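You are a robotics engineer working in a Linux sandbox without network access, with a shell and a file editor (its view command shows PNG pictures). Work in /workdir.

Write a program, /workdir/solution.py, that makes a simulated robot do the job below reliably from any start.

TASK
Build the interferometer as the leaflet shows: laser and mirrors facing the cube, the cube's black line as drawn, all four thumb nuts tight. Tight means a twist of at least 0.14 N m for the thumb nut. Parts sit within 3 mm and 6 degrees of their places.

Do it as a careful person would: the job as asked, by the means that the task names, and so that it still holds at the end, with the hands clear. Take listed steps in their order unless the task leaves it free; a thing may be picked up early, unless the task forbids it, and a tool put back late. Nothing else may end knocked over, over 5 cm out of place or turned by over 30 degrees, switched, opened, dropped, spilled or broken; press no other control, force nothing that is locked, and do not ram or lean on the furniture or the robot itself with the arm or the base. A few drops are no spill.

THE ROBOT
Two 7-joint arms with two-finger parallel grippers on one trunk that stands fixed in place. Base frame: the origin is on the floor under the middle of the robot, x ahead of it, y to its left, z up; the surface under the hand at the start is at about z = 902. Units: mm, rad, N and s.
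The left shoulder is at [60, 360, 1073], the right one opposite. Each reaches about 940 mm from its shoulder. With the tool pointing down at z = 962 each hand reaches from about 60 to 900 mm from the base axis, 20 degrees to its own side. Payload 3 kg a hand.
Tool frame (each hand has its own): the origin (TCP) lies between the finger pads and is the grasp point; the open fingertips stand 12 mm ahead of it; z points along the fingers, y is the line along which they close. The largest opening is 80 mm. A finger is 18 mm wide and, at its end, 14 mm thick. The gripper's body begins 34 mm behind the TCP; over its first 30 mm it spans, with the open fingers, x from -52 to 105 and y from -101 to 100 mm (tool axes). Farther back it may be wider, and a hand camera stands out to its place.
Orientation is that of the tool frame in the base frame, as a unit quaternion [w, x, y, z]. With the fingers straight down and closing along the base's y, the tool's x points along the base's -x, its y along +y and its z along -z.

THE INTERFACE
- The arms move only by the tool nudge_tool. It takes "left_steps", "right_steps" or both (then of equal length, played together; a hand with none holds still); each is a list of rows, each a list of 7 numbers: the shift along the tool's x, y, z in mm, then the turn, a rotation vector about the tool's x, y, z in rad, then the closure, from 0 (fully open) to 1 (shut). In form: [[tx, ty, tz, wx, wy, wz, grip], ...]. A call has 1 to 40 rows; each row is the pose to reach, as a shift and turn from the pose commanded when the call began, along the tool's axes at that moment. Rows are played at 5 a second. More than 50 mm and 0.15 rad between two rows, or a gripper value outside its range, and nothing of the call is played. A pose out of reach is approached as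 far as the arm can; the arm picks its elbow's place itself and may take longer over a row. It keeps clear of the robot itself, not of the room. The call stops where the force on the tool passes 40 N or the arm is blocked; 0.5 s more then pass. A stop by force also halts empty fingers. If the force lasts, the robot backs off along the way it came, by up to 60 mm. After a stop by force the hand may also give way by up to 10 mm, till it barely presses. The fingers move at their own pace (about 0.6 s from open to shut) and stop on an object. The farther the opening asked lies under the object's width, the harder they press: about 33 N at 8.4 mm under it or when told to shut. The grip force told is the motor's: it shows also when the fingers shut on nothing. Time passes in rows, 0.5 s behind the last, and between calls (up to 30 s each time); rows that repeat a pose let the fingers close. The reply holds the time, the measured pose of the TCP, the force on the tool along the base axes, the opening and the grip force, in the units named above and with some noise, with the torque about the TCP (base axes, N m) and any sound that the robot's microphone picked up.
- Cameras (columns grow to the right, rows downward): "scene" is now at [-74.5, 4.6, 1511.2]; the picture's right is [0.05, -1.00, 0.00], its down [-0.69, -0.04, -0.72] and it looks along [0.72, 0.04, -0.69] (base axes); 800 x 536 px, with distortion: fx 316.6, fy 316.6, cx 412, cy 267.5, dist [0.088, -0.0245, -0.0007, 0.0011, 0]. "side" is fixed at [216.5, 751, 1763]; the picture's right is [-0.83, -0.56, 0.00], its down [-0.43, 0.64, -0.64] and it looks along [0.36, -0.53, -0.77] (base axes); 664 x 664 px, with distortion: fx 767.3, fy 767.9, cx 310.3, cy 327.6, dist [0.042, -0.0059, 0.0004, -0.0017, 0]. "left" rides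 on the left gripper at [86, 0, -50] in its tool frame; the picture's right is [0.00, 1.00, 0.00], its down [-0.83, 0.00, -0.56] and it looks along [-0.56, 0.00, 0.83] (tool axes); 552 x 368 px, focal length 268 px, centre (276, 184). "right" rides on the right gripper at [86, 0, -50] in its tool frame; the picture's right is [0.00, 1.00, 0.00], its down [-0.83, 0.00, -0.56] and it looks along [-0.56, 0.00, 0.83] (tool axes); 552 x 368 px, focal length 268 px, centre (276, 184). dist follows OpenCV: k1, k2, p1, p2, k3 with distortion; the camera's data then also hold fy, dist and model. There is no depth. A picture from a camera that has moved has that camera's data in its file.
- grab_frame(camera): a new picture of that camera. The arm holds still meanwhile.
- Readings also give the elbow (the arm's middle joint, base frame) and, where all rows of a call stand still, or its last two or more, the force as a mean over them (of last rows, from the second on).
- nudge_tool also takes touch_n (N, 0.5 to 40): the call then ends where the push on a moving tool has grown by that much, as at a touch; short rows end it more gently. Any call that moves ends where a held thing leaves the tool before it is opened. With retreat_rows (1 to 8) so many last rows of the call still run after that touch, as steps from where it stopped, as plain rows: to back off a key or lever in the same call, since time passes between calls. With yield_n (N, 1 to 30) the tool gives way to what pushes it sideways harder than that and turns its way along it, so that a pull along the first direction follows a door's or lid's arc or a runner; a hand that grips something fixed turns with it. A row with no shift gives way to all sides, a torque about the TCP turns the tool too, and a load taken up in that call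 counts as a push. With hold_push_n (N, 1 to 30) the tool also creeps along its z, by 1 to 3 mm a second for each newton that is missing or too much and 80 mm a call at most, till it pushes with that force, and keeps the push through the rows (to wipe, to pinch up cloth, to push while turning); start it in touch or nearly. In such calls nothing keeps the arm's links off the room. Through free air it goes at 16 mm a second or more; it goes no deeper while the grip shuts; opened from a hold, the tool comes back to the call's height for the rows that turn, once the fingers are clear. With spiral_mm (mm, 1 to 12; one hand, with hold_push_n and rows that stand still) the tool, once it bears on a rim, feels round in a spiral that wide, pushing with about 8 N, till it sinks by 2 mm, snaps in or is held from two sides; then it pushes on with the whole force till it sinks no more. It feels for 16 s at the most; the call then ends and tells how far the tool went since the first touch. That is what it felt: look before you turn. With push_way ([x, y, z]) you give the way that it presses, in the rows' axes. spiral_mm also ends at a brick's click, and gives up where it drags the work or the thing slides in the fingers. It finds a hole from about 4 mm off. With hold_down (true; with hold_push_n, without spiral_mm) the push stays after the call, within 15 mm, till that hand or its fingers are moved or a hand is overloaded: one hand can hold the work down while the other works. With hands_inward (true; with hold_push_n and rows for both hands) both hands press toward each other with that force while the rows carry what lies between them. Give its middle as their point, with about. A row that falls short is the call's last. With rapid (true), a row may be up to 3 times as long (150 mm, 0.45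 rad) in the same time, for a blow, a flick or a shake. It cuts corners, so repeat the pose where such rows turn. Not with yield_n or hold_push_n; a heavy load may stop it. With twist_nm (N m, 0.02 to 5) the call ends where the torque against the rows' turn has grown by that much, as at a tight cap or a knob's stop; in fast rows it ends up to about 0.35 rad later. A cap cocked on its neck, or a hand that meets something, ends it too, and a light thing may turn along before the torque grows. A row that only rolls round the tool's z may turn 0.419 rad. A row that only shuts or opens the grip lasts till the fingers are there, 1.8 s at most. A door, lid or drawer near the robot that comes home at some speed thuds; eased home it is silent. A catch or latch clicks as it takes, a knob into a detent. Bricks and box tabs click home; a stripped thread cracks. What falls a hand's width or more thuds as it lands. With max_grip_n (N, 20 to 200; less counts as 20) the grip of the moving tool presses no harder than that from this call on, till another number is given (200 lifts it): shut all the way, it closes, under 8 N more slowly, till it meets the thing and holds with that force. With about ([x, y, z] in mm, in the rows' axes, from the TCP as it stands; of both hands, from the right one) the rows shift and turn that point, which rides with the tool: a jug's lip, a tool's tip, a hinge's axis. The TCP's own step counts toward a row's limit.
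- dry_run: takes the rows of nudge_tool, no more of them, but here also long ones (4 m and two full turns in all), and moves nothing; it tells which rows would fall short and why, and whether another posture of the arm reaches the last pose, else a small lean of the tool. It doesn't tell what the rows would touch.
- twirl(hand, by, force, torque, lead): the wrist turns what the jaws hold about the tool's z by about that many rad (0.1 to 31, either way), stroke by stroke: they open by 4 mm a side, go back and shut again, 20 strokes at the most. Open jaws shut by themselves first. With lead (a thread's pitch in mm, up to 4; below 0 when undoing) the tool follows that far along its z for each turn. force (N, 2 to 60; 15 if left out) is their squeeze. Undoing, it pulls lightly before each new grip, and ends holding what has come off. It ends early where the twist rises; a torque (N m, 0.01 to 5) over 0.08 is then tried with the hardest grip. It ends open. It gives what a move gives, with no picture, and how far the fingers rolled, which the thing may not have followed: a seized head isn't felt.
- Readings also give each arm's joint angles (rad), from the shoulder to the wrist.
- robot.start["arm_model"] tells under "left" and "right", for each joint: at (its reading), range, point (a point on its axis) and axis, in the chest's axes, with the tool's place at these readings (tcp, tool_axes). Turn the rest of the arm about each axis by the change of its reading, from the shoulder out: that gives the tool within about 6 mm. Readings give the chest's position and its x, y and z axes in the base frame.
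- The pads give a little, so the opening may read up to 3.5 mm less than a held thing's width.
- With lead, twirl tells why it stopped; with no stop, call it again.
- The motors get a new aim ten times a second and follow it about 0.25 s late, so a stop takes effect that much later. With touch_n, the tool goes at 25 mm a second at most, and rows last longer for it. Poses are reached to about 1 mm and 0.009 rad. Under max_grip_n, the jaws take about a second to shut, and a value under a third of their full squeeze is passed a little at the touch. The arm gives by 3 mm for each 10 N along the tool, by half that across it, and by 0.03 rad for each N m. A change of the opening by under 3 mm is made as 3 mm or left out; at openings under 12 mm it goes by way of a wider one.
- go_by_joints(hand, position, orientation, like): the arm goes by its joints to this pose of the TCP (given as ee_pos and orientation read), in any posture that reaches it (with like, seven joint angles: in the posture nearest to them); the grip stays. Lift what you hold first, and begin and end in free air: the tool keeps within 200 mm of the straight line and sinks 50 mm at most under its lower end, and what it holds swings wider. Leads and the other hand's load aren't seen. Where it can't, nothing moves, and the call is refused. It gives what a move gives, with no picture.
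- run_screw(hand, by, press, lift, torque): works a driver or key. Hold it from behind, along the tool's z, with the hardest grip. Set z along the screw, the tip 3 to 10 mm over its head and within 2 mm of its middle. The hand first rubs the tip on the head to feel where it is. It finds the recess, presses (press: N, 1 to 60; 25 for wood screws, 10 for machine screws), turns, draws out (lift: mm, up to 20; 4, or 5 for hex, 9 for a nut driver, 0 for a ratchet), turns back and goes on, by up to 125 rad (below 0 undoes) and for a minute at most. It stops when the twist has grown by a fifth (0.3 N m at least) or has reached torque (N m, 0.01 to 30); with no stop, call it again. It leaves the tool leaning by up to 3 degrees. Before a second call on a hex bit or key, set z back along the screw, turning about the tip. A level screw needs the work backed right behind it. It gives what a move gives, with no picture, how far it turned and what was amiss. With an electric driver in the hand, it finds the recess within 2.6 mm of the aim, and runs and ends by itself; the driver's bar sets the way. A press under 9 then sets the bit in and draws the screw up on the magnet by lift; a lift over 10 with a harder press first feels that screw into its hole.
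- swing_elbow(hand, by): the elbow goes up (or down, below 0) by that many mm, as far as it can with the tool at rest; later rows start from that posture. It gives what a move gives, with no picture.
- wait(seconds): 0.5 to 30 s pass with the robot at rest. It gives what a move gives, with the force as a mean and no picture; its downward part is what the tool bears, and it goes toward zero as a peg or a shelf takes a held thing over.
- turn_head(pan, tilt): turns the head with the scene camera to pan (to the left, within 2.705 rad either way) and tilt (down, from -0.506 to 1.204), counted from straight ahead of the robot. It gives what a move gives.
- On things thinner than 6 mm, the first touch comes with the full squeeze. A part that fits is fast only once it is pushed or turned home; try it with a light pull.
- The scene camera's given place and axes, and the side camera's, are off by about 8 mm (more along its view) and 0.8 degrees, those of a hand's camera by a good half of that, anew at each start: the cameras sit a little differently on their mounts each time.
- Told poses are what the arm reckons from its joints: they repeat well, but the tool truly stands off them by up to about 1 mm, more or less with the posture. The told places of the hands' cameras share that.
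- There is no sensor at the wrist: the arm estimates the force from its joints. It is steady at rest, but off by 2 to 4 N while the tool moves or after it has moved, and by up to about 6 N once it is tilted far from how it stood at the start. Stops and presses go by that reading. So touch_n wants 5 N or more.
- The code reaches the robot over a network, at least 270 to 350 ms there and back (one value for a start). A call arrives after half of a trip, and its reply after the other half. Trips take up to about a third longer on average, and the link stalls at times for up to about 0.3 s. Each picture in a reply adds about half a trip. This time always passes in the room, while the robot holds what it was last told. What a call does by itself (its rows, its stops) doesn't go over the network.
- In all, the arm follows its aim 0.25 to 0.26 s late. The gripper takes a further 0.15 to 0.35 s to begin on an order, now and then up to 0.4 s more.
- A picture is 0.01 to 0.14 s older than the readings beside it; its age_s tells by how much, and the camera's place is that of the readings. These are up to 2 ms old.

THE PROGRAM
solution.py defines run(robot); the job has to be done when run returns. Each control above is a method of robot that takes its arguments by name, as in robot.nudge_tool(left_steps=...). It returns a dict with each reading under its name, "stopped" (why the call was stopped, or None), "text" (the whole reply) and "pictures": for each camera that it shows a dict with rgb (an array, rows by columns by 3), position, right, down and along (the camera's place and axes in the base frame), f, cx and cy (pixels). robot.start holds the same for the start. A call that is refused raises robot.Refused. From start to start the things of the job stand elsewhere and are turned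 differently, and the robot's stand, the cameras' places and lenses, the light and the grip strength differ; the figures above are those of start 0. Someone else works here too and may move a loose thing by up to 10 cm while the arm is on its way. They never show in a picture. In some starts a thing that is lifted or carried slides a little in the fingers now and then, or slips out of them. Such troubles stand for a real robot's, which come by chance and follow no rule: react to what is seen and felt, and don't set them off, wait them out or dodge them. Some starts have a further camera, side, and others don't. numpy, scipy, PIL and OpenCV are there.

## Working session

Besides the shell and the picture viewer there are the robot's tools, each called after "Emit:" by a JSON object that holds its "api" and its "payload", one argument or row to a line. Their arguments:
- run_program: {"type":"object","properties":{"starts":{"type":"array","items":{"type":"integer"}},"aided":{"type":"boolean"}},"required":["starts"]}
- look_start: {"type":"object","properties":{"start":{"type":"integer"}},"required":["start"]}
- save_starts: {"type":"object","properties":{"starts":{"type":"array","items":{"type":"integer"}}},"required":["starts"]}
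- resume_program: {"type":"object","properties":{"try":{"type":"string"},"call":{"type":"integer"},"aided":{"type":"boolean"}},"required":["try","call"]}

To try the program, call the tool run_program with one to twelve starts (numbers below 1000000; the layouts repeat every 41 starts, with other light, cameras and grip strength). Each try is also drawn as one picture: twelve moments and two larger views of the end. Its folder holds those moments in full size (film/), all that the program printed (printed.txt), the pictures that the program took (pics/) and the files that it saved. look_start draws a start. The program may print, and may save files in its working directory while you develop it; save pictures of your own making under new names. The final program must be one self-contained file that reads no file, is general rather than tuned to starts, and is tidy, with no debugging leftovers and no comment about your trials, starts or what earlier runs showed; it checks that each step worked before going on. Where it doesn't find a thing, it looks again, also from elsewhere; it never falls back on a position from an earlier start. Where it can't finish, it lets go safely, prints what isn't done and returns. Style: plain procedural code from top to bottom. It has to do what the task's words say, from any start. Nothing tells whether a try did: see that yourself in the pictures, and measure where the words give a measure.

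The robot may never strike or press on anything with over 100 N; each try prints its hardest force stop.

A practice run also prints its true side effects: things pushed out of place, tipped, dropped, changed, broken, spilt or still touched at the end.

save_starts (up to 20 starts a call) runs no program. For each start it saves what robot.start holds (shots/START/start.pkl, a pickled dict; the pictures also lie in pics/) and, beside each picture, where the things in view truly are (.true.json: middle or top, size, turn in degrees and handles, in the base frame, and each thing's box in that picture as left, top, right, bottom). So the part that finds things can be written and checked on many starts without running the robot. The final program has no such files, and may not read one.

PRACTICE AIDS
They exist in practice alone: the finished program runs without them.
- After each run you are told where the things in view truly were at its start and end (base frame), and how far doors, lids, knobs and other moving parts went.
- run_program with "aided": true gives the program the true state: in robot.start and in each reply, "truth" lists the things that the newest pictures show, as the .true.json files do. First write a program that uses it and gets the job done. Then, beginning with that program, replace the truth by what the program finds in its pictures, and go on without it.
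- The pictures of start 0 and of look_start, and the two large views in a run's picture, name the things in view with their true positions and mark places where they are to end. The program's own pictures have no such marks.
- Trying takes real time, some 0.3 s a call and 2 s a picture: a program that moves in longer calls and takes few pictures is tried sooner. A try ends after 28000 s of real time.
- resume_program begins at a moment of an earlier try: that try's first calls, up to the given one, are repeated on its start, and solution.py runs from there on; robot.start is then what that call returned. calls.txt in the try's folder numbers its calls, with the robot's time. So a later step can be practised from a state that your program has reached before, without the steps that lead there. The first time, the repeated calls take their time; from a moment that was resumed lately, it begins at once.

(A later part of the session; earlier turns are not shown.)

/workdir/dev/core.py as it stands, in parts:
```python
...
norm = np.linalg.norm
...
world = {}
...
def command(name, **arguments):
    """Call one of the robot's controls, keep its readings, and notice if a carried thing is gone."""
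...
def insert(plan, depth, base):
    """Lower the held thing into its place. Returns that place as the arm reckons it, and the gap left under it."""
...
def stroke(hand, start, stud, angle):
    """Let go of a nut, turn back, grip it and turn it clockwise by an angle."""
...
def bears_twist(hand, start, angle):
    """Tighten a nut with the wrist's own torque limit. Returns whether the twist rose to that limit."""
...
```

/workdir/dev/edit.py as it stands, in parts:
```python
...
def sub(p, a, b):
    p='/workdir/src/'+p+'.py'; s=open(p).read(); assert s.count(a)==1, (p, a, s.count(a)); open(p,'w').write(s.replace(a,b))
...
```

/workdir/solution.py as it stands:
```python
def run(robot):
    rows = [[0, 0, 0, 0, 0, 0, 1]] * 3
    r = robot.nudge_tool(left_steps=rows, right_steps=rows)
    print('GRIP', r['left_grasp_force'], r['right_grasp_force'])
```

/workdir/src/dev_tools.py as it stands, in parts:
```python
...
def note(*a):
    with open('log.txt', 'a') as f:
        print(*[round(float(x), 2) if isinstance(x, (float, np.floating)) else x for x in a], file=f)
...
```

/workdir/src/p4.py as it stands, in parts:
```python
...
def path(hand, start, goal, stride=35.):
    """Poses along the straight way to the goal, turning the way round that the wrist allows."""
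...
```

```bash
cd /workdir && cat src/p8.py
```

```text
# Looking round

IN_FRONT = upright(620, 0, 902 - MAT_LEVEL)
PLATE_LOOKS = [((10, 25), 330, 0, -.4), ((10, 25), 280, -1.1, -.2), ((20, 25), 290, .8, -.1), ((0, 0), 210, -.4, .15),
               ((-10, 40), 200, -1.7, -.4)]
BENCH_LOOKS = [(-220, 130), (-220, 400), (-30, 430), (-10, 260), (170, 290), (170, 450)]


def set_up(robot):
    start = robot.start
    world.update({'robot': robot, 'reading': dict(start), 'arm model': start['arm_model'], 'arms': {}, 'mount': {},
                  'chest': frame(np.transpose(start['chest axes']), start['chest position']),
                  'closure': dict.fromkeys(HANDS, 0.), 'failures': {hand: [] for hand in HANDS},
                  'plate': IN_FRONT, 'leaflet': IN_FRONT @ BEHIND_PLATE, 'rack': None, 'things': [],
                  'plan': None, 'carrying': None})
    for hand in HANDS:
        places, axes, pose = skeleton(hand, np.array(start[hand + '_joint angles']))
        low, high = start['arm_model'][hand]['range'][6]
        world['arms'][hand] = (places[0], -np.sign(pose[:3, 2] @ axes[6]) * (low + high) / 2, (high - low) / 2)
        world['mount'][hand] = inv(tool(hand)) @ told_camera(start['pictures'][hand])


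def find_plate():
    """Find the plate roughly with the head's camera, turning the head if it isn't seen clearly."""
    pictures = [world['robot'].start['pictures']['scene']]
    for pan in (0., .4, -.4, 0.):
        score, pose = guess_plate([make_view(picture, told_camera(picture)) for picture in pictures], IN_FRONT, 260)
        note('scene', score)  # DEV
        if score > .5:
            world.update(plate=pose, leaflet=pose @ BEHIND_PLATE)
            return
        command('turn_head', pan=pan, tilt=.8)
        pictures.append(command('grab_frame', camera='scene')['pictures']['scene'])
    raise LookupError('the base plate is not to be seen')


def calibrate(hand):
    """Look at the plate from several sides, and from more if it isn't made out well. Returns the views."""
    views = []
    for swerve, enough in ((0, .87), (.4, .8), (-.4, .7)):
        for (x, y), distance, yaw, pitch in PLATE_LOOKS:
            views += look(hand, carry(world['plate'], [x, y, 0]), distance, side_of(hand) * yaw + swerve, pitch)
        rough = guess_plate(views, world['plate'], 48)[1]
        offsets = grid([-6, 0, 6], [-6, 0, 6], [-6, 0, 6]).reshape(-1, 3)[1::2]
        if fit_plate(hand, views, [rough @ upright(*offset) for offset in offsets], 10.) > enough:
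            return views
    raise RuntimeError(f'the {hand} camera does not make out the plate')


def survey(hand):
    views = []
    for x, y in BENCH_LOOKS:
        place = carry(world['plate'], [x, 25 + side_of(hand) * y, 0])
        views += look(hand, place, 290, -.5 * azimuth(hand, place), -.3)
    return views


def take_stock():
    """Find the plate, calibrate both hand cameras on it, and find the leaflet and the parts."""
    world.update(rack=None, things=[])
    find_plate()
    close, heights, views = {}, [], []
    for hand in nearest_hands(world['plate'][:3, 3]):
        close[hand] = calibrate(hand)
        heights.append(world['plate'][2, 3])
        views += close[hand] + survey(hand)
    if np.ptp(heights) > 6:
        raise RuntimeError('the two cameras disagree on the height of the plate')
    for hand in close:
        fit_plate(hand, close[hand], [raised(world['plate'], np.mean(heights) - world['plate'][2, 3])], .1)
    for view in views:
        view['camera'] = view['tool'] @ world['mount'][view['hand']]
    fit_leaflet(views)
    for kind, *_ in STEPS:
        slot = RACK_SLOTS[kind][len(missing(kind))] if kind in RACK_SLOTS else None
        thing = {'kind': kind, 'model': MODELS[kind], 'slot': slot, 'in rack': slot is not None, 'tight': False}
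        world['things'].append(thing)
        forget(thing, world['plate'][:3, 3])
    for guess in reversed(examine(find_blobs(views, surroundings()), views, 'standing')):
        for thing in missing(guess['kind']) * is_possible(MODELS[guess['kind']], guess['pose']):
            forget(thing, guess['pose'][:3, 3])
    return True


def look_for(thing):
    """Search for a lost thing round its last place, with one hand and then with the other, and then everywhere."""
    views, doubtful, place = [], [], thing['last place']
    for hand in nearest_hands(place):
        close = look(hand, place, 240, -1.2) + look(hand, place, 240, 1.2) + look(hand, place, 330)
        if close:
            views += close
            review(views, place)
            search_seats(thing, views)
            doubtful += identify(views, place, 150) if thing['pose'] is None else []
        if thing['pose'] is not None:
            break
    else:
        doubtful += identify(views + survey('left') + survey('right'), place, 900)
        for guess in sorted(doubtful, key=lambda guess: -guess['score']):
            if guess['score'] > .48 and guess['kind'] == thing['kind']:
                accept(guess)
    thing['sought'] = True


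# Taking and placing

def lower(hand, level, pace=1.5, touch=8.):
    """Go straight down to a level until the hand meets something. Returns the level reached."""
    way = level - tool(hand)[2, 3]
    stopped = shift(hand, np.linspace(0, way * UP, int(abs(way) / pace) + 2)[1:], touch_n=touch)
    if stopped: note('   lower', stopped[:170], tool(hand)[2, 3] - level, world['reading'][hand + '_ft_force'])  # DEV
    reached = tool(hand)[2, 3]
    if not stopped and reached > level + 1.2:
        shift(hand, [(reached - level) * UP])
    return reached


def settle(hand, goal, point):
    """Bring a point that rides with the tool more exactly over its place than a single move does."""
    play(hand, path(hand, tool(hand), goal))
    for _ in range(15):
        miss = carry(goal - tool(hand), point) * [1, 1, 0]
        miss *= abs(miss) > .2
        if not miss.any():
            break
        shift(hand, [2 * np.sign(miss), .7 * miss, .7 * miss])


def refit(thing, pose, views, reaches=(8, 5, 3, 2), **spreads):
    """Fit a thing to close views. Returns the share of its edges that match, and its pose."""
    result = fit([loose_body(thing['model'], pose, **spreads)], views, reaches, surroundings(thing), wobble=STEADY)
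    keep('fit', views[-1], [(thing['model'], result['poses'][0])])  # DEV
    note('  fit', world['n'], result['support'][0], result['seen'][0], tw(inv(pose) @ result['poses'][0]))  # DEV
    return result['support'][0], views[-1]['camera'] @ inv(result['cameras'][-1]) @ result['poses'][0]


def lose(thing, place):
    forget(thing, place)
    raise RuntimeError(f'the {thing["kind"]} is not where it should be')


def fit_held(thing, held, view, pivot, spreads):
    """Fit a held thing to a view from its hand. Returns the share of its edges that match, and its pose in the tool."""
    result = fit([(thing['model'], view['tool'] @ held, pivot, np.array(spreads))], [view], (10, 6, 4, 3, 2),
                 surroundings(thing), wobble=FIXED)
    note('  held', opening(view['hand']), result['support'][0], result['seen'][0], tw(inv(view['tool']) @ result['poses'][0] @ inv(thing['held'])))  # DEV
    return result['support'][0], inv(view['tool']) @ result['poses'][0]


def take(plan):
    """Pick a thing up and measure how it sits in the fingers."""
    hand, thing, hold = plan['hand'], plan['thing'], plan['hold']
    park(other_hand(hand))
    if world['closure'][hand] > 0:
        set_jaws(hand, 80)
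    grasp = plan['start'] @ hold
    travel(hand, raised(grasp, max(60, world['plate'][2, 3] + 85 - grasp[2, 3])))
    arrange_elbow(hand, path(hand, tool(hand), grasp))
    views = [snapshot(hand)]
    support, pose = refit(thing, plan['start'], views, (10, 6, 4, 3, 2), rise=.7)
    if support < .55:
        lose(thing, grasp[:3, 3])
    thing['pose'] = pose
    grasp, gap = pose @ hold, min(plan['width'] + OPEN_TO_TAKE, 80)
    set_jaws(hand, gap)
    play(hand, path(hand, tool(hand), raised(grasp, tool(hand)[2, 3] - grasp[2, 3] - 5)))
    if lower(hand, grasp[2, 3], 3.) > grasp[2, 3] + 2:
        lose(thing, grasp[:3, 3])
    support, pose = refit(thing, pose, views + [snapshot(hand)], (5, 3, 2, 2), rise=1.)
    set_jaws(hand, 0)
    if not -4 - 40 * plan['skew'] < opening(hand) - plan['width'] < 2:
        set_jaws(hand, gap)
        lose(thing, grasp[:3, 3])
    offset = twist_to_frame(frame_to_twist(inv(tool(hand)) @ pose @ hold) * [1, 0, 1, 0, 1, 0])
    thing.update({'pose': None, 'in rack': False, 'held': offset @ inv(hold)})
    world['carrying'] = plan
    view = snapshot(hand)
    level = view['tool'] @ frame(turn([0, np.arctan2(view['tool'][2, 0], view['tool'][2, 2]), 0]))
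    thing['support'], thing['held'] = fit_held(thing, thing['held'], view, level, [.8, .4, .15, .007, .015, .007])
    keep('held', view, [(thing['model'], view['tool'] @ thing['held'])])  # DEV
    lifts = np.arange(25, 101, 15)
    lifted = [raised(tool(hand) @ thing['held'], lift) for lift in lifts]
    free = clearance(height_maps(), lifted, thing['model']['edges'][:, :3]) > 0
    if STRESS: world['drop in'] = world['dice'].integers(1, 38) if world['dice'].random() < STRESS / (1 + 2 * thing.get('drops', 0)) else None  # DEV
    go_up(hand, lifts[free.argmax()])


def check_hold(hand, thing):
    """Take a picture of the held thing and follow it if it has slid in the fingers. Returns the view."""
    view, model = snapshot(hand), thing['model']
    support, held = fit_held(thing, thing['held'], view, view['tool'], [.4, .3, .4, .007, .015, .007])
    change = frame_to_twist(held @ inv(thing['held']))
    if support < .8 * thing['support'] or norm(change[:3]) > .8 or norm(change[3:]) > .03:
        shifts = grid(np.arange(-6, 7), [0], np.arange(-3, 4)).reshape(-1, 3)
        tries = []
        for sunk, angle in itertools.product(np.arange(0, 43, 6), np.arange(-.6, .61, .06)):
            pose = raised(view['tool'] @ frame(turn([0, angle, 0])) @ thing['held'], -sunk)
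            scores = edge_scores(model, pose, shifts @ view['tool'][:3, :3].T, [view], surroundings(thing))
            tries.append((scores.max(), frame(EYE, shifts[scores.argmax()]) @ inv(view['tool']) @ pose))
        guesses = [thing['held']] + [guess for _, guess in sorted(tries, key=lambda item: -item[0])[:6]]
        fits = [fit_held(thing, guess, view, view['tool'], [3, .3, 3, .01, .1, .01]) for guess in guesses]
        support, held = max(fits + [(support + .04, held)], key=lambda item: item[0])
        keep('slid', view, [(thing['model'], view['tool'] @ held)])  # DEV
        note('  SLID', world['n'], support, tw(held @ inv(thing['held'])))  # DEV
    if support < min(.4, .7 * thing['support']):
        raise RuntimeError(f'the {thing["kind"]} has shifted in the fingers')
    thing.update(held=held, support=support)
    return view


def sight_target(views, target, base, load=()):
    """Where the arm has to take a place on the plate to be, judged from the plate and the parts on it."""
    bodies = [(PLATE, world['plate'], world['plate'], FIXED)]
    bodies += [loose_body(thing['model'], thing['pose'], .4, .1, .003) for thing in built_parts()]
    views = [dict(view, screens=view['screens'] + [(thing['model'], view['tool'] @ thing['held']) for thing in load])
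             for view in views]
    result = fit(bodies, views, (6, 4, 3, 2), wobble=STEADY, mount=ON_MOUNT)
    error = views[-1]['camera'] @ inv(result['cameras'][-1])
    t0 = target  # DEV
    for thing, pose in zip(built_parts(), result['poses'][1:]):
        if thing['step'] == base:
            target = pose @ inv(thing['pose']) @ target
    keep('above', views[-1], [(b[0], error @ p) for b, p in zip(bodies, result['poses'])] + [(t['model'], views[-1]['tool'] @ t['held']) for t in load])  # DEV
    note('  target', world['n'], result['support'][0], result['seen'][0], (error @ t0 - t0)[:3, 3], tw(inv(t0) @ target))  # DEV
    return error @ target


def insert(plan, depth, base):
    """Lower the held thing into its place. Returns that place as the arm reckons it, and the gap left under it."""
    hand, thing = plan['hand'], plan['thing']
    travel(hand, raised(plan['end'], depth + 45) @ inv(thing['held']), thing)
    arrange_elbow(hand, path(hand, tool(hand), plan['end'] @ inv(thing['held'])))
    views = [check_hold(hand, thing)]
    play(hand, path(hand, tool(hand), raised(plan['end'], depth + 7) @ inv(thing['held']), 12.))
    views.append(check_hold(hand, thing))
    target = sight_target(views, plan['end'], base, [thing])
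    goal = target @ inv(thing['held'])
    settle(hand, raised(goal, depth + 3), carry(thing['held'], thing['model'].get('meets', [0, 0, 0])))
    gap = lower(hand, goal[2, 3] - 3) - goal[2, 3]
    if gap > thing['model'].get('thread', 0) + 2.5:
        before = tool(hand)  # DEV
        shift(hand, np.zeros((2, 3)), hold_push_n=8., spiral_mm=3., push_way=(-tool(hand)[2, :3]).tolist())
        note('  SPIRAL', gap, world['last']['stopped'], (inv(before) @ tool(hand))[:3, 3], tw(inv(target) @ tool(hand) @ thing['held']))  # DEV
        gap = lower(hand, goal[2, 3] - 3) - goal[2, 3]
    note('  gap', gap, world['reading'][hand + '_ft_force'])  # DEV
    return target, gap


def let_go(plan, pose):
    """Open the fingers, rise, and look where the thing stands. Returns its pose."""
    hand, thing = plan['hand'], plan['thing']
    thing.update(pose=pose, held=None)
    world['carrying'] = None
    world['drop in'] = None  # DEV
    set_jaws(hand, plan['width'] + OPEN_TO_LEAVE)
    go_up(hand, 60)
    set_jaws(hand, 80)
    views = [snapshot(hand)]
    support, pose = refit(thing, pose, views, rise=1.)
    if support < .5:
        lose(thing, pose[:3, 3])
    thing['pose'] = right_way_round(thing['model'], pose, views, surroundings(thing), 8.)
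    return thing['pose']


def set_down(plan):
    hand, thing = plan['hand'], plan['thing']
    goal = tipped(thing['model'], plan['end'], (plan['end'] @ inv(thing['held']))[None], plan['lean'])[0][0]
    travel(hand, raised(goal, 45), thing)
    lower(hand, goal[2, 3] - 4, 2.5)
    let_go(plan, plan['end'])


def sits_at(model, pose, target):
    """Whether a part's pose looks like the target. A nut may still stand on top of its thread."""
    miss, thread = carry(inv(target) @ pose, model['middle']) - model['middle'], model.get('thread', 0)
    miss[2] -= np.clip(miss[2], -3, thread)
    twist = 0 if thread else wrap(yaw_of(inv(target) @ pose), 2 * np.pi / model['turns'])
    return norm(miss) < 2.8 and norm([*swing(target[:3, 2], pose[:3, 2]), twist]) < (.12 if thread else .07)


def put(plan, number):
    """Put the held thing into its place on the plate and check that it sits there."""
    thing, (_, _, depth, base) = plan['thing'], STEPS[number]
    thread = thing['model'].get('thread', 0)
    for _ in range(3):
        target, gap = insert(plan, depth, base)
        if gap < thread + 2.5:
            break
        go_up(plan['hand'], depth + 15 - gap)
    else:
        raise RuntimeError(f'the {thing["kind"]} does not go into its place')
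    if not sits_at(thing['model'], let_go(plan, raised(target, thread)), target):
        raise RuntimeError(f'the {thing["kind"]} does not sit right')
    thing.update(pose=raised(plan['end'], thread), step=number)


# Screwing the nuts, whose thread has a pitch of 1 mm

TIGHT, NUT_OPENING = .14, 32


def plan_strokes(nut, seat):
    """The hand, first tool pose and length of the strokes that turn a nut clockwise."""
    maps, step = height_maps(nut), .1
    best = (0, None, None, 0)
    for hand, tilt in itertools.product(HANDS, np.arange(-.5, .51, .1)):
        hold = tool_pose([0, 0, 19], 0, [0, tilt, 0]) @ upright(0, 0, -3)
        poses = np.array([seat @ upright(0, 0, 0, -step * k) @ hold for k in range(90)])
        roll, room = posture(hand, poses)
        free = (room > 3) & (posture(hand, raised(poses, 60))[1] > 0) & (clearance(maps, poses, hand_points(34)) >= 3)
        for first in range(63):
            length = step * (np.append(free[first:first + 25], False).argmin() - 1)
            score = length - 3 * abs(tilt) - .05 * abs(roll[first] + length / 2) + .001 * room[first]
            if length > .3 and score + 9 > best[0]:
                best = (score + 9, hand, poses[first], length)
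    return best[1:]


def stroke(hand, start, stud, angle):
    """Let go of a nut, turn back, grip it and turn it clockwise by an angle."""
    world['closure'][hand] = 1 - NUT_OPENING / 80
    stopped = play(hand, [tool(hand), *path(hand, tool(hand), start)])
    world['closure'][hand] = 1.
    if stopped or play(hand, [about(stud, -part) @ tool(hand) for part in np.linspace(0, angle, int(angle / .14) + 2)]):
        raise RuntimeError('the hand met something while turning a nut')
    if abs(opening(hand) - 21) > 3:
        raise RuntimeError('the nut is not between the fingers')


def bears_twist(hand, start, angle):
    """Tighten a nut with the wrist's own torque limit. Returns whether the twist rose to that limit."""
    set_jaws(hand, NUT_OPENING)
    play(hand, path(hand, tool(hand), start))
    reply = command('twirl', hand=hand, by=angle, force=33., torque=TIGHT + .06)
    note('  twirl', reply['stopped'], opening(hand), tw(inv(start) @ tool(hand)), reply.get('sound', ''))  # DEV
    set_jaws(hand, NUT_OPENING)
    return 'rose to the torque' in (reply['stopped'] or '')


def screw(nut, seat):
    """Run a nut down its stud, tighten it, and check its twist and its height."""
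    hand, start, length = plan_strokes(nut, seat)
    if hand is None:
        raise RuntimeError('there is no room to turn the nut')
    note('  strokes', hand, length, np.degrees(np.arccos(-start[2, 2])))  # DEV
    park(other_hand(hand))
    travel(hand, raised(start, 50))
    arrange_elbow(hand, [start] + [about(seat[:3, 3], -angle) @ start for angle in np.arange(0, length, .2)])
    error = sight_target([snapshot(hand)], seat, None) @ inv(seat)
    start, stud = error @ start, (error @ seat)[:3, 3]
    set_jaws(hand, NUT_OPENING)
    play(hand, path(hand, tool(hand), raised(start, 45)))
    if lower(hand, start[2, 3], 3.) > start[2, 3] + 3:
        raise RuntimeError('the fingers do not get round the nut')
    for _ in range(int(2 * np.pi * (nut['pose'][2, 3] - seat[2, 3] + .3) / length) + 1):
        stroke(hand, start, stud, length)
    for _ in range(4):
        tight = bears_twist(hand, start, min(length, .5))
        if tight:
            break
        stroke(hand, start, stud, length)
    set_jaws(hand, NUT_OPENING)
    go_up(hand, 60)
    set_jaws(hand, 80)
    pose = refit(nut, error @ seat, [snapshot(hand)], slide=.2, rise=3.)[1]
    height = pose[2, 3] - stud[2]
    nut.update(pose=raised(seat, np.clip(height, .5, 6)), tight=tight and height < 1.5)
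    if not nut['tight']:
        raise RuntimeError('the nut is not tight yet')
    nut['pose'] = seat


# The job

def recover():
    """After a mishap, set down what is still held, open the fingers and bring the hands up."""
    plan, world['carrying'] = world['carrying'], None
    if plan:
        hand, thing = plan['hand'], plan['thing']
        set_jaws(hand, 0)
        if opening(hand) > EMPTY:
            world['carrying'] = plan
            set_down(plan_set_down(plan))
        else:
            forget(thing, tool(hand)[:3, 3])
    for hand in HANDS:
        height = tool(hand)[2, 3] - world['plate'][2, 3]
        if world['closure'][hand] == 1:
            set_jaws(hand, opening(hand) + OPEN_TO_LEAVE)
        if height < 125:
            go_up(hand, 130 - height)


def work_on(number):
    """Do the next thing that a step of the leaflet needs. Returns whether the step is done."""
    kind, target = STEPS[number][0], world['plate'] @ STEPS[number][1]
    thing = placed(number)
    if STRESS and thing: thing['tight'] = True  # DEV
    if thing is None or (kind == 'thumb nut' and not thing['tight']): save_world(number)  # DEV
    if thing:
        if kind == 'thumb nut' and not thing['tight']:
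            screw(thing, target)
        return True
    for thing in world['things']:
        if thing['pose'] is None and (thing['kind'] == kind or not thing['sought']):
            look_for(thing)
    for thing in world['things']:
        if thing['kind'] == kind and thing['pose'] is not None and sits_at(thing['model'], thing['pose'], target):
            thing.update(pose=raised(target, thing['model'].get('thread', 0)), step=number)
            return False
    plan = world['plan'] = plan_step(kind, target)
    note(number, plan['thing']['kind'], plan['hand'], plan['final'], plan['cost'], plan['width'], plan['hold'][:3, 3], 'tilts', np.degrees([np.arccos(-(plan[k] @ plan['hold'])[2, 2]) for k in ('start', 'end')]).round(), plan['lean'] or '', plan['skew'] or '')  # DEV
    take(plan)
    if plan['final']:
        put(plan, number)
    else:
        set_down(plan)
    world['plan'] = None
    return False


def inspect():
    """Look over the finished work and forget the parts that aren't in their places."""
    hand = nearest_hands(world['plate'][:3, 3])[0]
    views = []
    for (x, y), yaw in (((0, 100), -1.2), ((0, 100), 1.2), ((30, -30), 1.2), ((30, -30), -1.2), ((20, 20), 0)):
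        views += look(hand, carry(world['plate'], [x, y, 25]), 260, yaw)
    things = list(world['things'])
    bodies = [loose_body(thing['model'], thing['pose'], 1.5, 1.5, .02) for thing in things]
    bodies.append((PLATE, world['plate'], world['plate'], FIXED))
    result = fit(bodies, views, (4, 3, 2, 2), mount=ON_MOUNT)
    keep('end', dict(views[-1], camera=result['cameras'][-1]), [(b[0], p) for b, p in zip(bodies, result['poses'])])  # DEV
    note('inspect', result['support'], result['seen'], np.array([norm(carry(t['pose'] - p, t['model']['middle'])) for t, p in zip(things, result['poses'])]))  # DEV
    for thing, pose, support in zip(things, result['poses'], result['support']):
        if support < .3 or not sits_at(thing['model'], pose, thing['pose']):
            print(f'The {thing["kind"]} of step {thing["step"] + 1} has left its place.')
            forget(thing, thing['pose'][:3, 3])
    return True


def retire():
    for hand in HANDS:
        park(hand)
    return True


def persist(action, *arguments):
    """Repeat an action until it is done, recovering from each mishap. Returns whether it got done."""
    patience, troubled = 20, False
    while patience > 0:
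        patience -= 1
        try:
            if troubled:
                recover()
            troubled = False
            if action(*arguments):
                return True
        except (RuntimeError, LookupError, ValueError, cv2.error, world['robot'].Refused) as trouble:
            print(f'Trouble: {trouble}.')
            if type(trouble) in (KeyError, IndexError) or isinstance(trouble, (ValueError, cv2.error)) and not isinstance(trouble, world['robot'].Refused): raise  # DEV
            note(f'TROUBLE {arguments}: {trouble}', world['calls'], tw(inv(world['plate']) @ tool('left'))[:3], tw(inv(world['plate']) @ tool('right'))[:3])  # DEV
            plan, world['plan'], troubled = world['plan'], None, True
            patience -= 7 * isinstance(trouble, LookupError)
            if plan:
                stuck = world['carrying'] and opening(plan['hand']) > EMPTY
                world['failures'][plan['hand']].append(plan['end' if stuck else 'start'] @ plan['hold'])
    return False


def undone():
    """What is left of the job, in words."""
    left = []
    for number, (kind, *_) in enumerate(STEPS):
        if placed(number) is None:
            left.append(f'step {number + 1}, the {kind}, is not in its place')
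        elif kind == 'thumb nut' and not placed(number)['tight']:
            left.append(f'step {number + 1}, the {kind}, is not tight')
    return left


def build():
    if STRESS:  # DEV
        for number, (kind, _, _, base) in enumerate(STEPS):  # DEV
            base = {2: 0, 3: 1, 10: 9, 11: 10, 12: 10}.get(number, base)  # DEV
            if (base is None or placed(base)) and not persist(work_on, number): note('FAILED', number); persist(lambda: recover() or True)  # DEV
        return  # DEV
    for _ in range(3):
        if not all(persist(work_on, number) for number in range(len(STEPS))) or not persist(inspect) or not undone():
            return


def run(robot):
    set_up(robot)
    world['dice'] = np.random.default_rng(int(abs(robot.start['left_ee_pos'][0] * 1000 + robot.start['right_ee_pos'][1] * 77)) + SEED)  # DEV
    if persist(take_stock):
        build()
    persist(lambda: recover() or retire())
    print('Not done: ' + '; '.join(undone()) + '.' if undone() else 'The interferometer is built.')
```

```bash
cd /workdir && cat src/tail_exp.py; cat dev/build.sh dev/final.sh dev/edit.py dev/lg.sh; ls; ls runs 2>/dev/null | tail -5
```

```text
import glob
def run(robot):
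    load_world(robot, WORLD)
    world['closure'] = dict.fromkeys(HANDS, 0.)
    for number in NUTS:
        nut, seat = placed(number), world['plate'] @ STEPS[number][1]
        hand, start, length = plan_strokes(nut, seat)
        park(other_hand(hand))
        travel(hand, raised(start, 50))
        arrange_elbow(hand, [start] + [about(seat[:3, 3], -angle) @ start for angle in np.arange(0, length, .2)])
        error = sight_target([snapshot(hand)], seat, None) @ inv(seat)
        start, stud = error @ start, (error @ seat)[:3, 3]
        set_jaws(hand, 32)
        play(hand, [raised(start, 45)])
        lower(hand, start[2, 3], 3.)
        def truth():
            t = command('grab_frame', camera=hand)['truth']
            t = t['things'] if isinstance(t, dict) else t
            t = min([t for t in t if 'nut' in str(t)], key=lambda t: norm(np.array(t['centre']) - stud))
            return t
        def torque():
            r = command('wait', seconds=1.)
            f, t = np.array(r[hand + '_ft_force']), np.array(r[hand + '_wrist_torque'])
            return t[2] + np.cross((tool(hand)[:3, 3] - stud) / 1000, f)[2]
        def tw_(by, force, limit):
            set_jaws(hand, 32)
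            play(hand, path(hand, tool(hand), start if by > 0 else about(stud, -.7) @ start))
            r = command('twirl', hand=hand, by=by, force=force, **({'torque': limit} if limit else {}))
            return ('T' if r['stopped'] else 'N') + '%.2f/%d:%d' % (r['fingers rolled'], r['strokes'], truth()['yaw'])
        print(number, 'at', truth()['yaw'])
        print('undo', *[tw_(-.5, 33., None) for k in range(3)])
        for force, limit, by, count in ((2., .08, .4, 7), (4., .08, .3, 3), (6., .08, .3, 3), (9., .08, .3, 3), (33., .08, .1, 4), (33., .11, .1, 4), (33., .14, .1, 4), (33., .17, .1, 4), (33., .2, .1, 4)):
            print(force, limit, *[tw_(by, force, limit) for k in range(count)])
        out = []
        for k in range(8):
            stroke(hand, start, stud, length); out.append(truth()['yaw'])
        print('strokes', out)
        set_jaws(hand, 32); go_up(hand, 60); set_jaws(hand, 80)
#!/bin/bash
cd /workdir/src; cat p[0-9]*.py dev_tools.py > /workdir/dev/core.py; cat /workdir/dev/core.py "$@" > /workdir/solution.py
#!/bin/bash
# the tidy build: no development lines
cd /workdir/src; cat p[0-9]*.py | grep -v '# DEV$' > "${1:-/workdir/solution.py}"
import re
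def sub(p, a, b):
    p='/workdir/src/'+p+'.py'; s=open(p).read(); assert s.count(a)==1, (p, a, s.count(a)); open(p,'w').write(s.replace(a,b))
def swap(p, name, new):
    p='/workdir/src/'+p+'.py'; s=open(p).read()
    i=s.index('\ndef %s('%name)+1; j=re.search(r'\n\n\n(?=\S)|\n*\Z', s[i:]).start()+i
    open(p,'w').write(s[:i]+new.strip('\n')+s[j:])
#!/bin/bash
# the log of a try from the first step on, without the routine lines and the uneventful steps
python3 - "$1" <<'P'
import sys,re
L=open(f'/workdir/runs/{sys.argv[1]}/log.txt').read().split('\n'); L=L[next((i for i,l in enumerate(L) if l.startswith('0 ')),0):]
L=[re.sub(r'(\d)\.\d\d?(?=[ \]])|(\d)\.(?=[ \]])',lambda m:m.group(0),re.sub(' +',' ',l)).replace('slipped out of the fingers','SLIP').replace('is not where it should be','LOST') for l in L if not re.match(r'  (held|fit|target|gap|strokes|twirl the|review|ways| lower)',l)]
out=[]
for i,l in enumerate(L):
    plain=re.match(r'\d+ .* True',l) and (i+1<len(L) and re.match(r'\d+ |inspect|$',L[i+1])) and not (i and L[i-1].startswith((' found','TROU')))
    if l.startswith(' SPIRAL'): l=' SPIRAL '+l.split()[1]
    if l.startswith('inspect') or l.startswith(' DROP') or plain or not l: continue
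    l=l[:140]
    if out and re.sub(r'[\d.\- ]','',l)==re.sub(r'[\d.\- ]','',out[-1]): continue
    out.append(l)
print(*out,sep='\n')
P
dev
pics
runs
shots
solution.py
src
start0
v
032_start5
032_start6
032_start7
032_start8
032_start9
```

```bash
cd /workdir && cat > /tmp/e.py <<'P'
import sys; sys.path.insert(0,'/workdir/dev')
from edit import *
sub('p8', "torque=TIGHT + .06)", "torque=TIGHT + .02)")
sub('p8', """    for _ in range(4):
        tight = bears_twist(hand, start, min(length, .5))
        if tight:
            break
        stroke(hand, start, stud, length)
""", """    rises = 0
    for _ in range(8):
        rises += bears_twist(hand, start, min(length, .5))
        for _ in range(3):
            stroke(hand, start, stud, length)
        if rises == 2:
            break
    if VERIFY: verify_nut(hand, start, stud, length, rises)  # DEV
""")
sub('p8', "tight=tight and height < 1.5)", "tight=rises == 2 and height < 1.5)")
P
python3 /tmp/e.py; cat src/dev_tools.py; grep -n "def command" -A32 src/p4.py
```

```text
np.set_printoptions(precision=2, suppress=True, linewidth=200)
def note(*a):
    with open('log.txt', 'a') as f:
        print(*[round(float(x), 2) if isinstance(x, (float, np.floating)) else x for x in a], file=f)
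def tw(pose):
    return (frame_to_twist(pose) * [1, 1, 1, 57.3, 57.3, 57.3]).round(1)
def keep(tag, view, items=()):
    im = cv2.resize((255 * (view['rgb'][..., ::-1] / 255.) ** .7).astype(np.uint8), None, fx=2, fy=2, interpolation=cv2.INTER_CUBIC)
    for m, X in items:
        rows = visible_edges(m, X, view, [(a, b) for a, b in items if b is not X])
        for q in (project(view, carry(inv(view['camera']) @ X, rows[:, :3])) + .5) * 2 - .5:
            im[int(round(q[1])), int(round(q[0]))] = (0, 255, 0)
    world['n'] = world.get('n', 0) + 1
    cv2.imwrite(f"k{world['n']:03d}_{tag}.jpg", im, [cv2.IMWRITE_JPEG_QUALITY, 93])
import pickle
def save_world(tag):
    w = {k: v for k, v in world.items() if k not in ('robot', 'things', 'reading', 'carrying', 'last')}
    w['things'] = [{k: v for k, v in t.items() if k != 'model'} for t in world['things']]
    pickle.dump(w, open(f"w{world.get('calls', 0):04d}_{tag}.pkl", 'wb'))
def load_world(robot, path):
    w = pickle.load(open(path, 'rb'))
    for t in w['things']: t['model'] = MODELS[t['kind']]
    world.update(w, robot=robot, reading=dict(robot.start), carrying=None)

STRESS, SEED = 0., 0
def stress(hand, rows):
    if world['carrying'] and world.get('drop in') is not None:
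        if world['drop in'] < len(rows):
            k, world['drop in'] = world['drop in'], None
            thing = world['carrying']['thing']; thing['drops'] = thing.get('drops', 0) + 1
            rows = rows[:k + 1]; rows.append(rows[-1][:6] + [max(0., 1 - (opening(hand) + 8) / 80)])
            note('  DROP', thing['kind'], k)
        else:
            world['drop in'] -= len(rows)
    return rows
7:def command(name, **arguments):
8-    """Call one of the robot's controls, keep its readings, and notice if a carried thing is gone."""
9-    world['calls'] = world.get('calls', 0) + 1  # DEV
10-    reply = getattr(world['robot'], name)(**arguments)
11-    world['last'] = reply  # DEV
12-    world['reading'].update({key: value for key, value in reply.items() if key.startswith(HANDS)})
13-    plan = world['carrying']
14-    if plan and (opening(plan['hand']) < EMPTY or 'left the tool' in (reply.get('stopped') or '')):
15-        raise RuntimeError(f'the {plan["thing"]["kind"]} slipped out of the fingers')
16-    return reply
17-
18-
19-def tool(hand):
20-    w, x, y, z = world['reading'][hand + '_orientation']
21-    return frame(Rotation.from_quat([x, y, z, w]).as_matrix(), world['reading'][hand + '_ee_pos'])
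22-
23-
24-def opening(hand):
25-    return world['reading'][hand + '_width']
26-
27-
28-def posture(hand, poses):
29-    """For tool poses: the last joint's angle from the middle of its range, and the room left to the arm's limits."""
30-    shoulder, middle, half_range = world['arms'][hand]
31-    along = poses[..., :3, 2]
32-    flange = poses[..., :3, 3] - 207 * along - shoulder
33-    forearm = unit(flange)
34-    for _ in range(3):
35-        side = unit(forearm - along * dot(forearm, along))
36-        wrist = flange - 88 * side
37-        span = norm(wrist, axis=-1, keepdims=True)
38-        out = wrist / span
39-        dip = .21 + np.arccos(np.clip((393 ** 2 + span ** 2 - 327 ** 2) / (2 * 393 * span), -1, 1))
```

```bash
cd /workdir && cat >> src/dev_tools.py <<'P'

VERIFY = False
def verify_nut(hand, start, stud, length, rises):
    def truth():
        t = command('grab_frame', camera=hand)['truth']
        t = t['things'] if isinstance(t, dict) else t
        t = min([t for t in t if 'nut' in str(t)], key=lambda t: norm(np.array(t['centre']) - stud))
        return t['yaw']
    out = [truth()]
    grip = world['reading'][hand + '_grasp_force']
    for k in range(8):
        stroke(hand, start, stud, length); out.append(truth())
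    note('VERIFY', rises, length, np.degrees(np.arccos(-start[2, 2])), grip, out)
P
dev/build.sh && echo "VERIFY = True" >> solution.py && tail -5 solution.py
```

```text
    grip = world['reading'][hand + '_grasp_force']
    for k in range(8):
        stroke(hand, start, stud, length); out.append(truth())
    note('VERIFY', rises, length, np.degrees(np.arccos(-start[2, 2])), grip, out)
VERIFY = True
```

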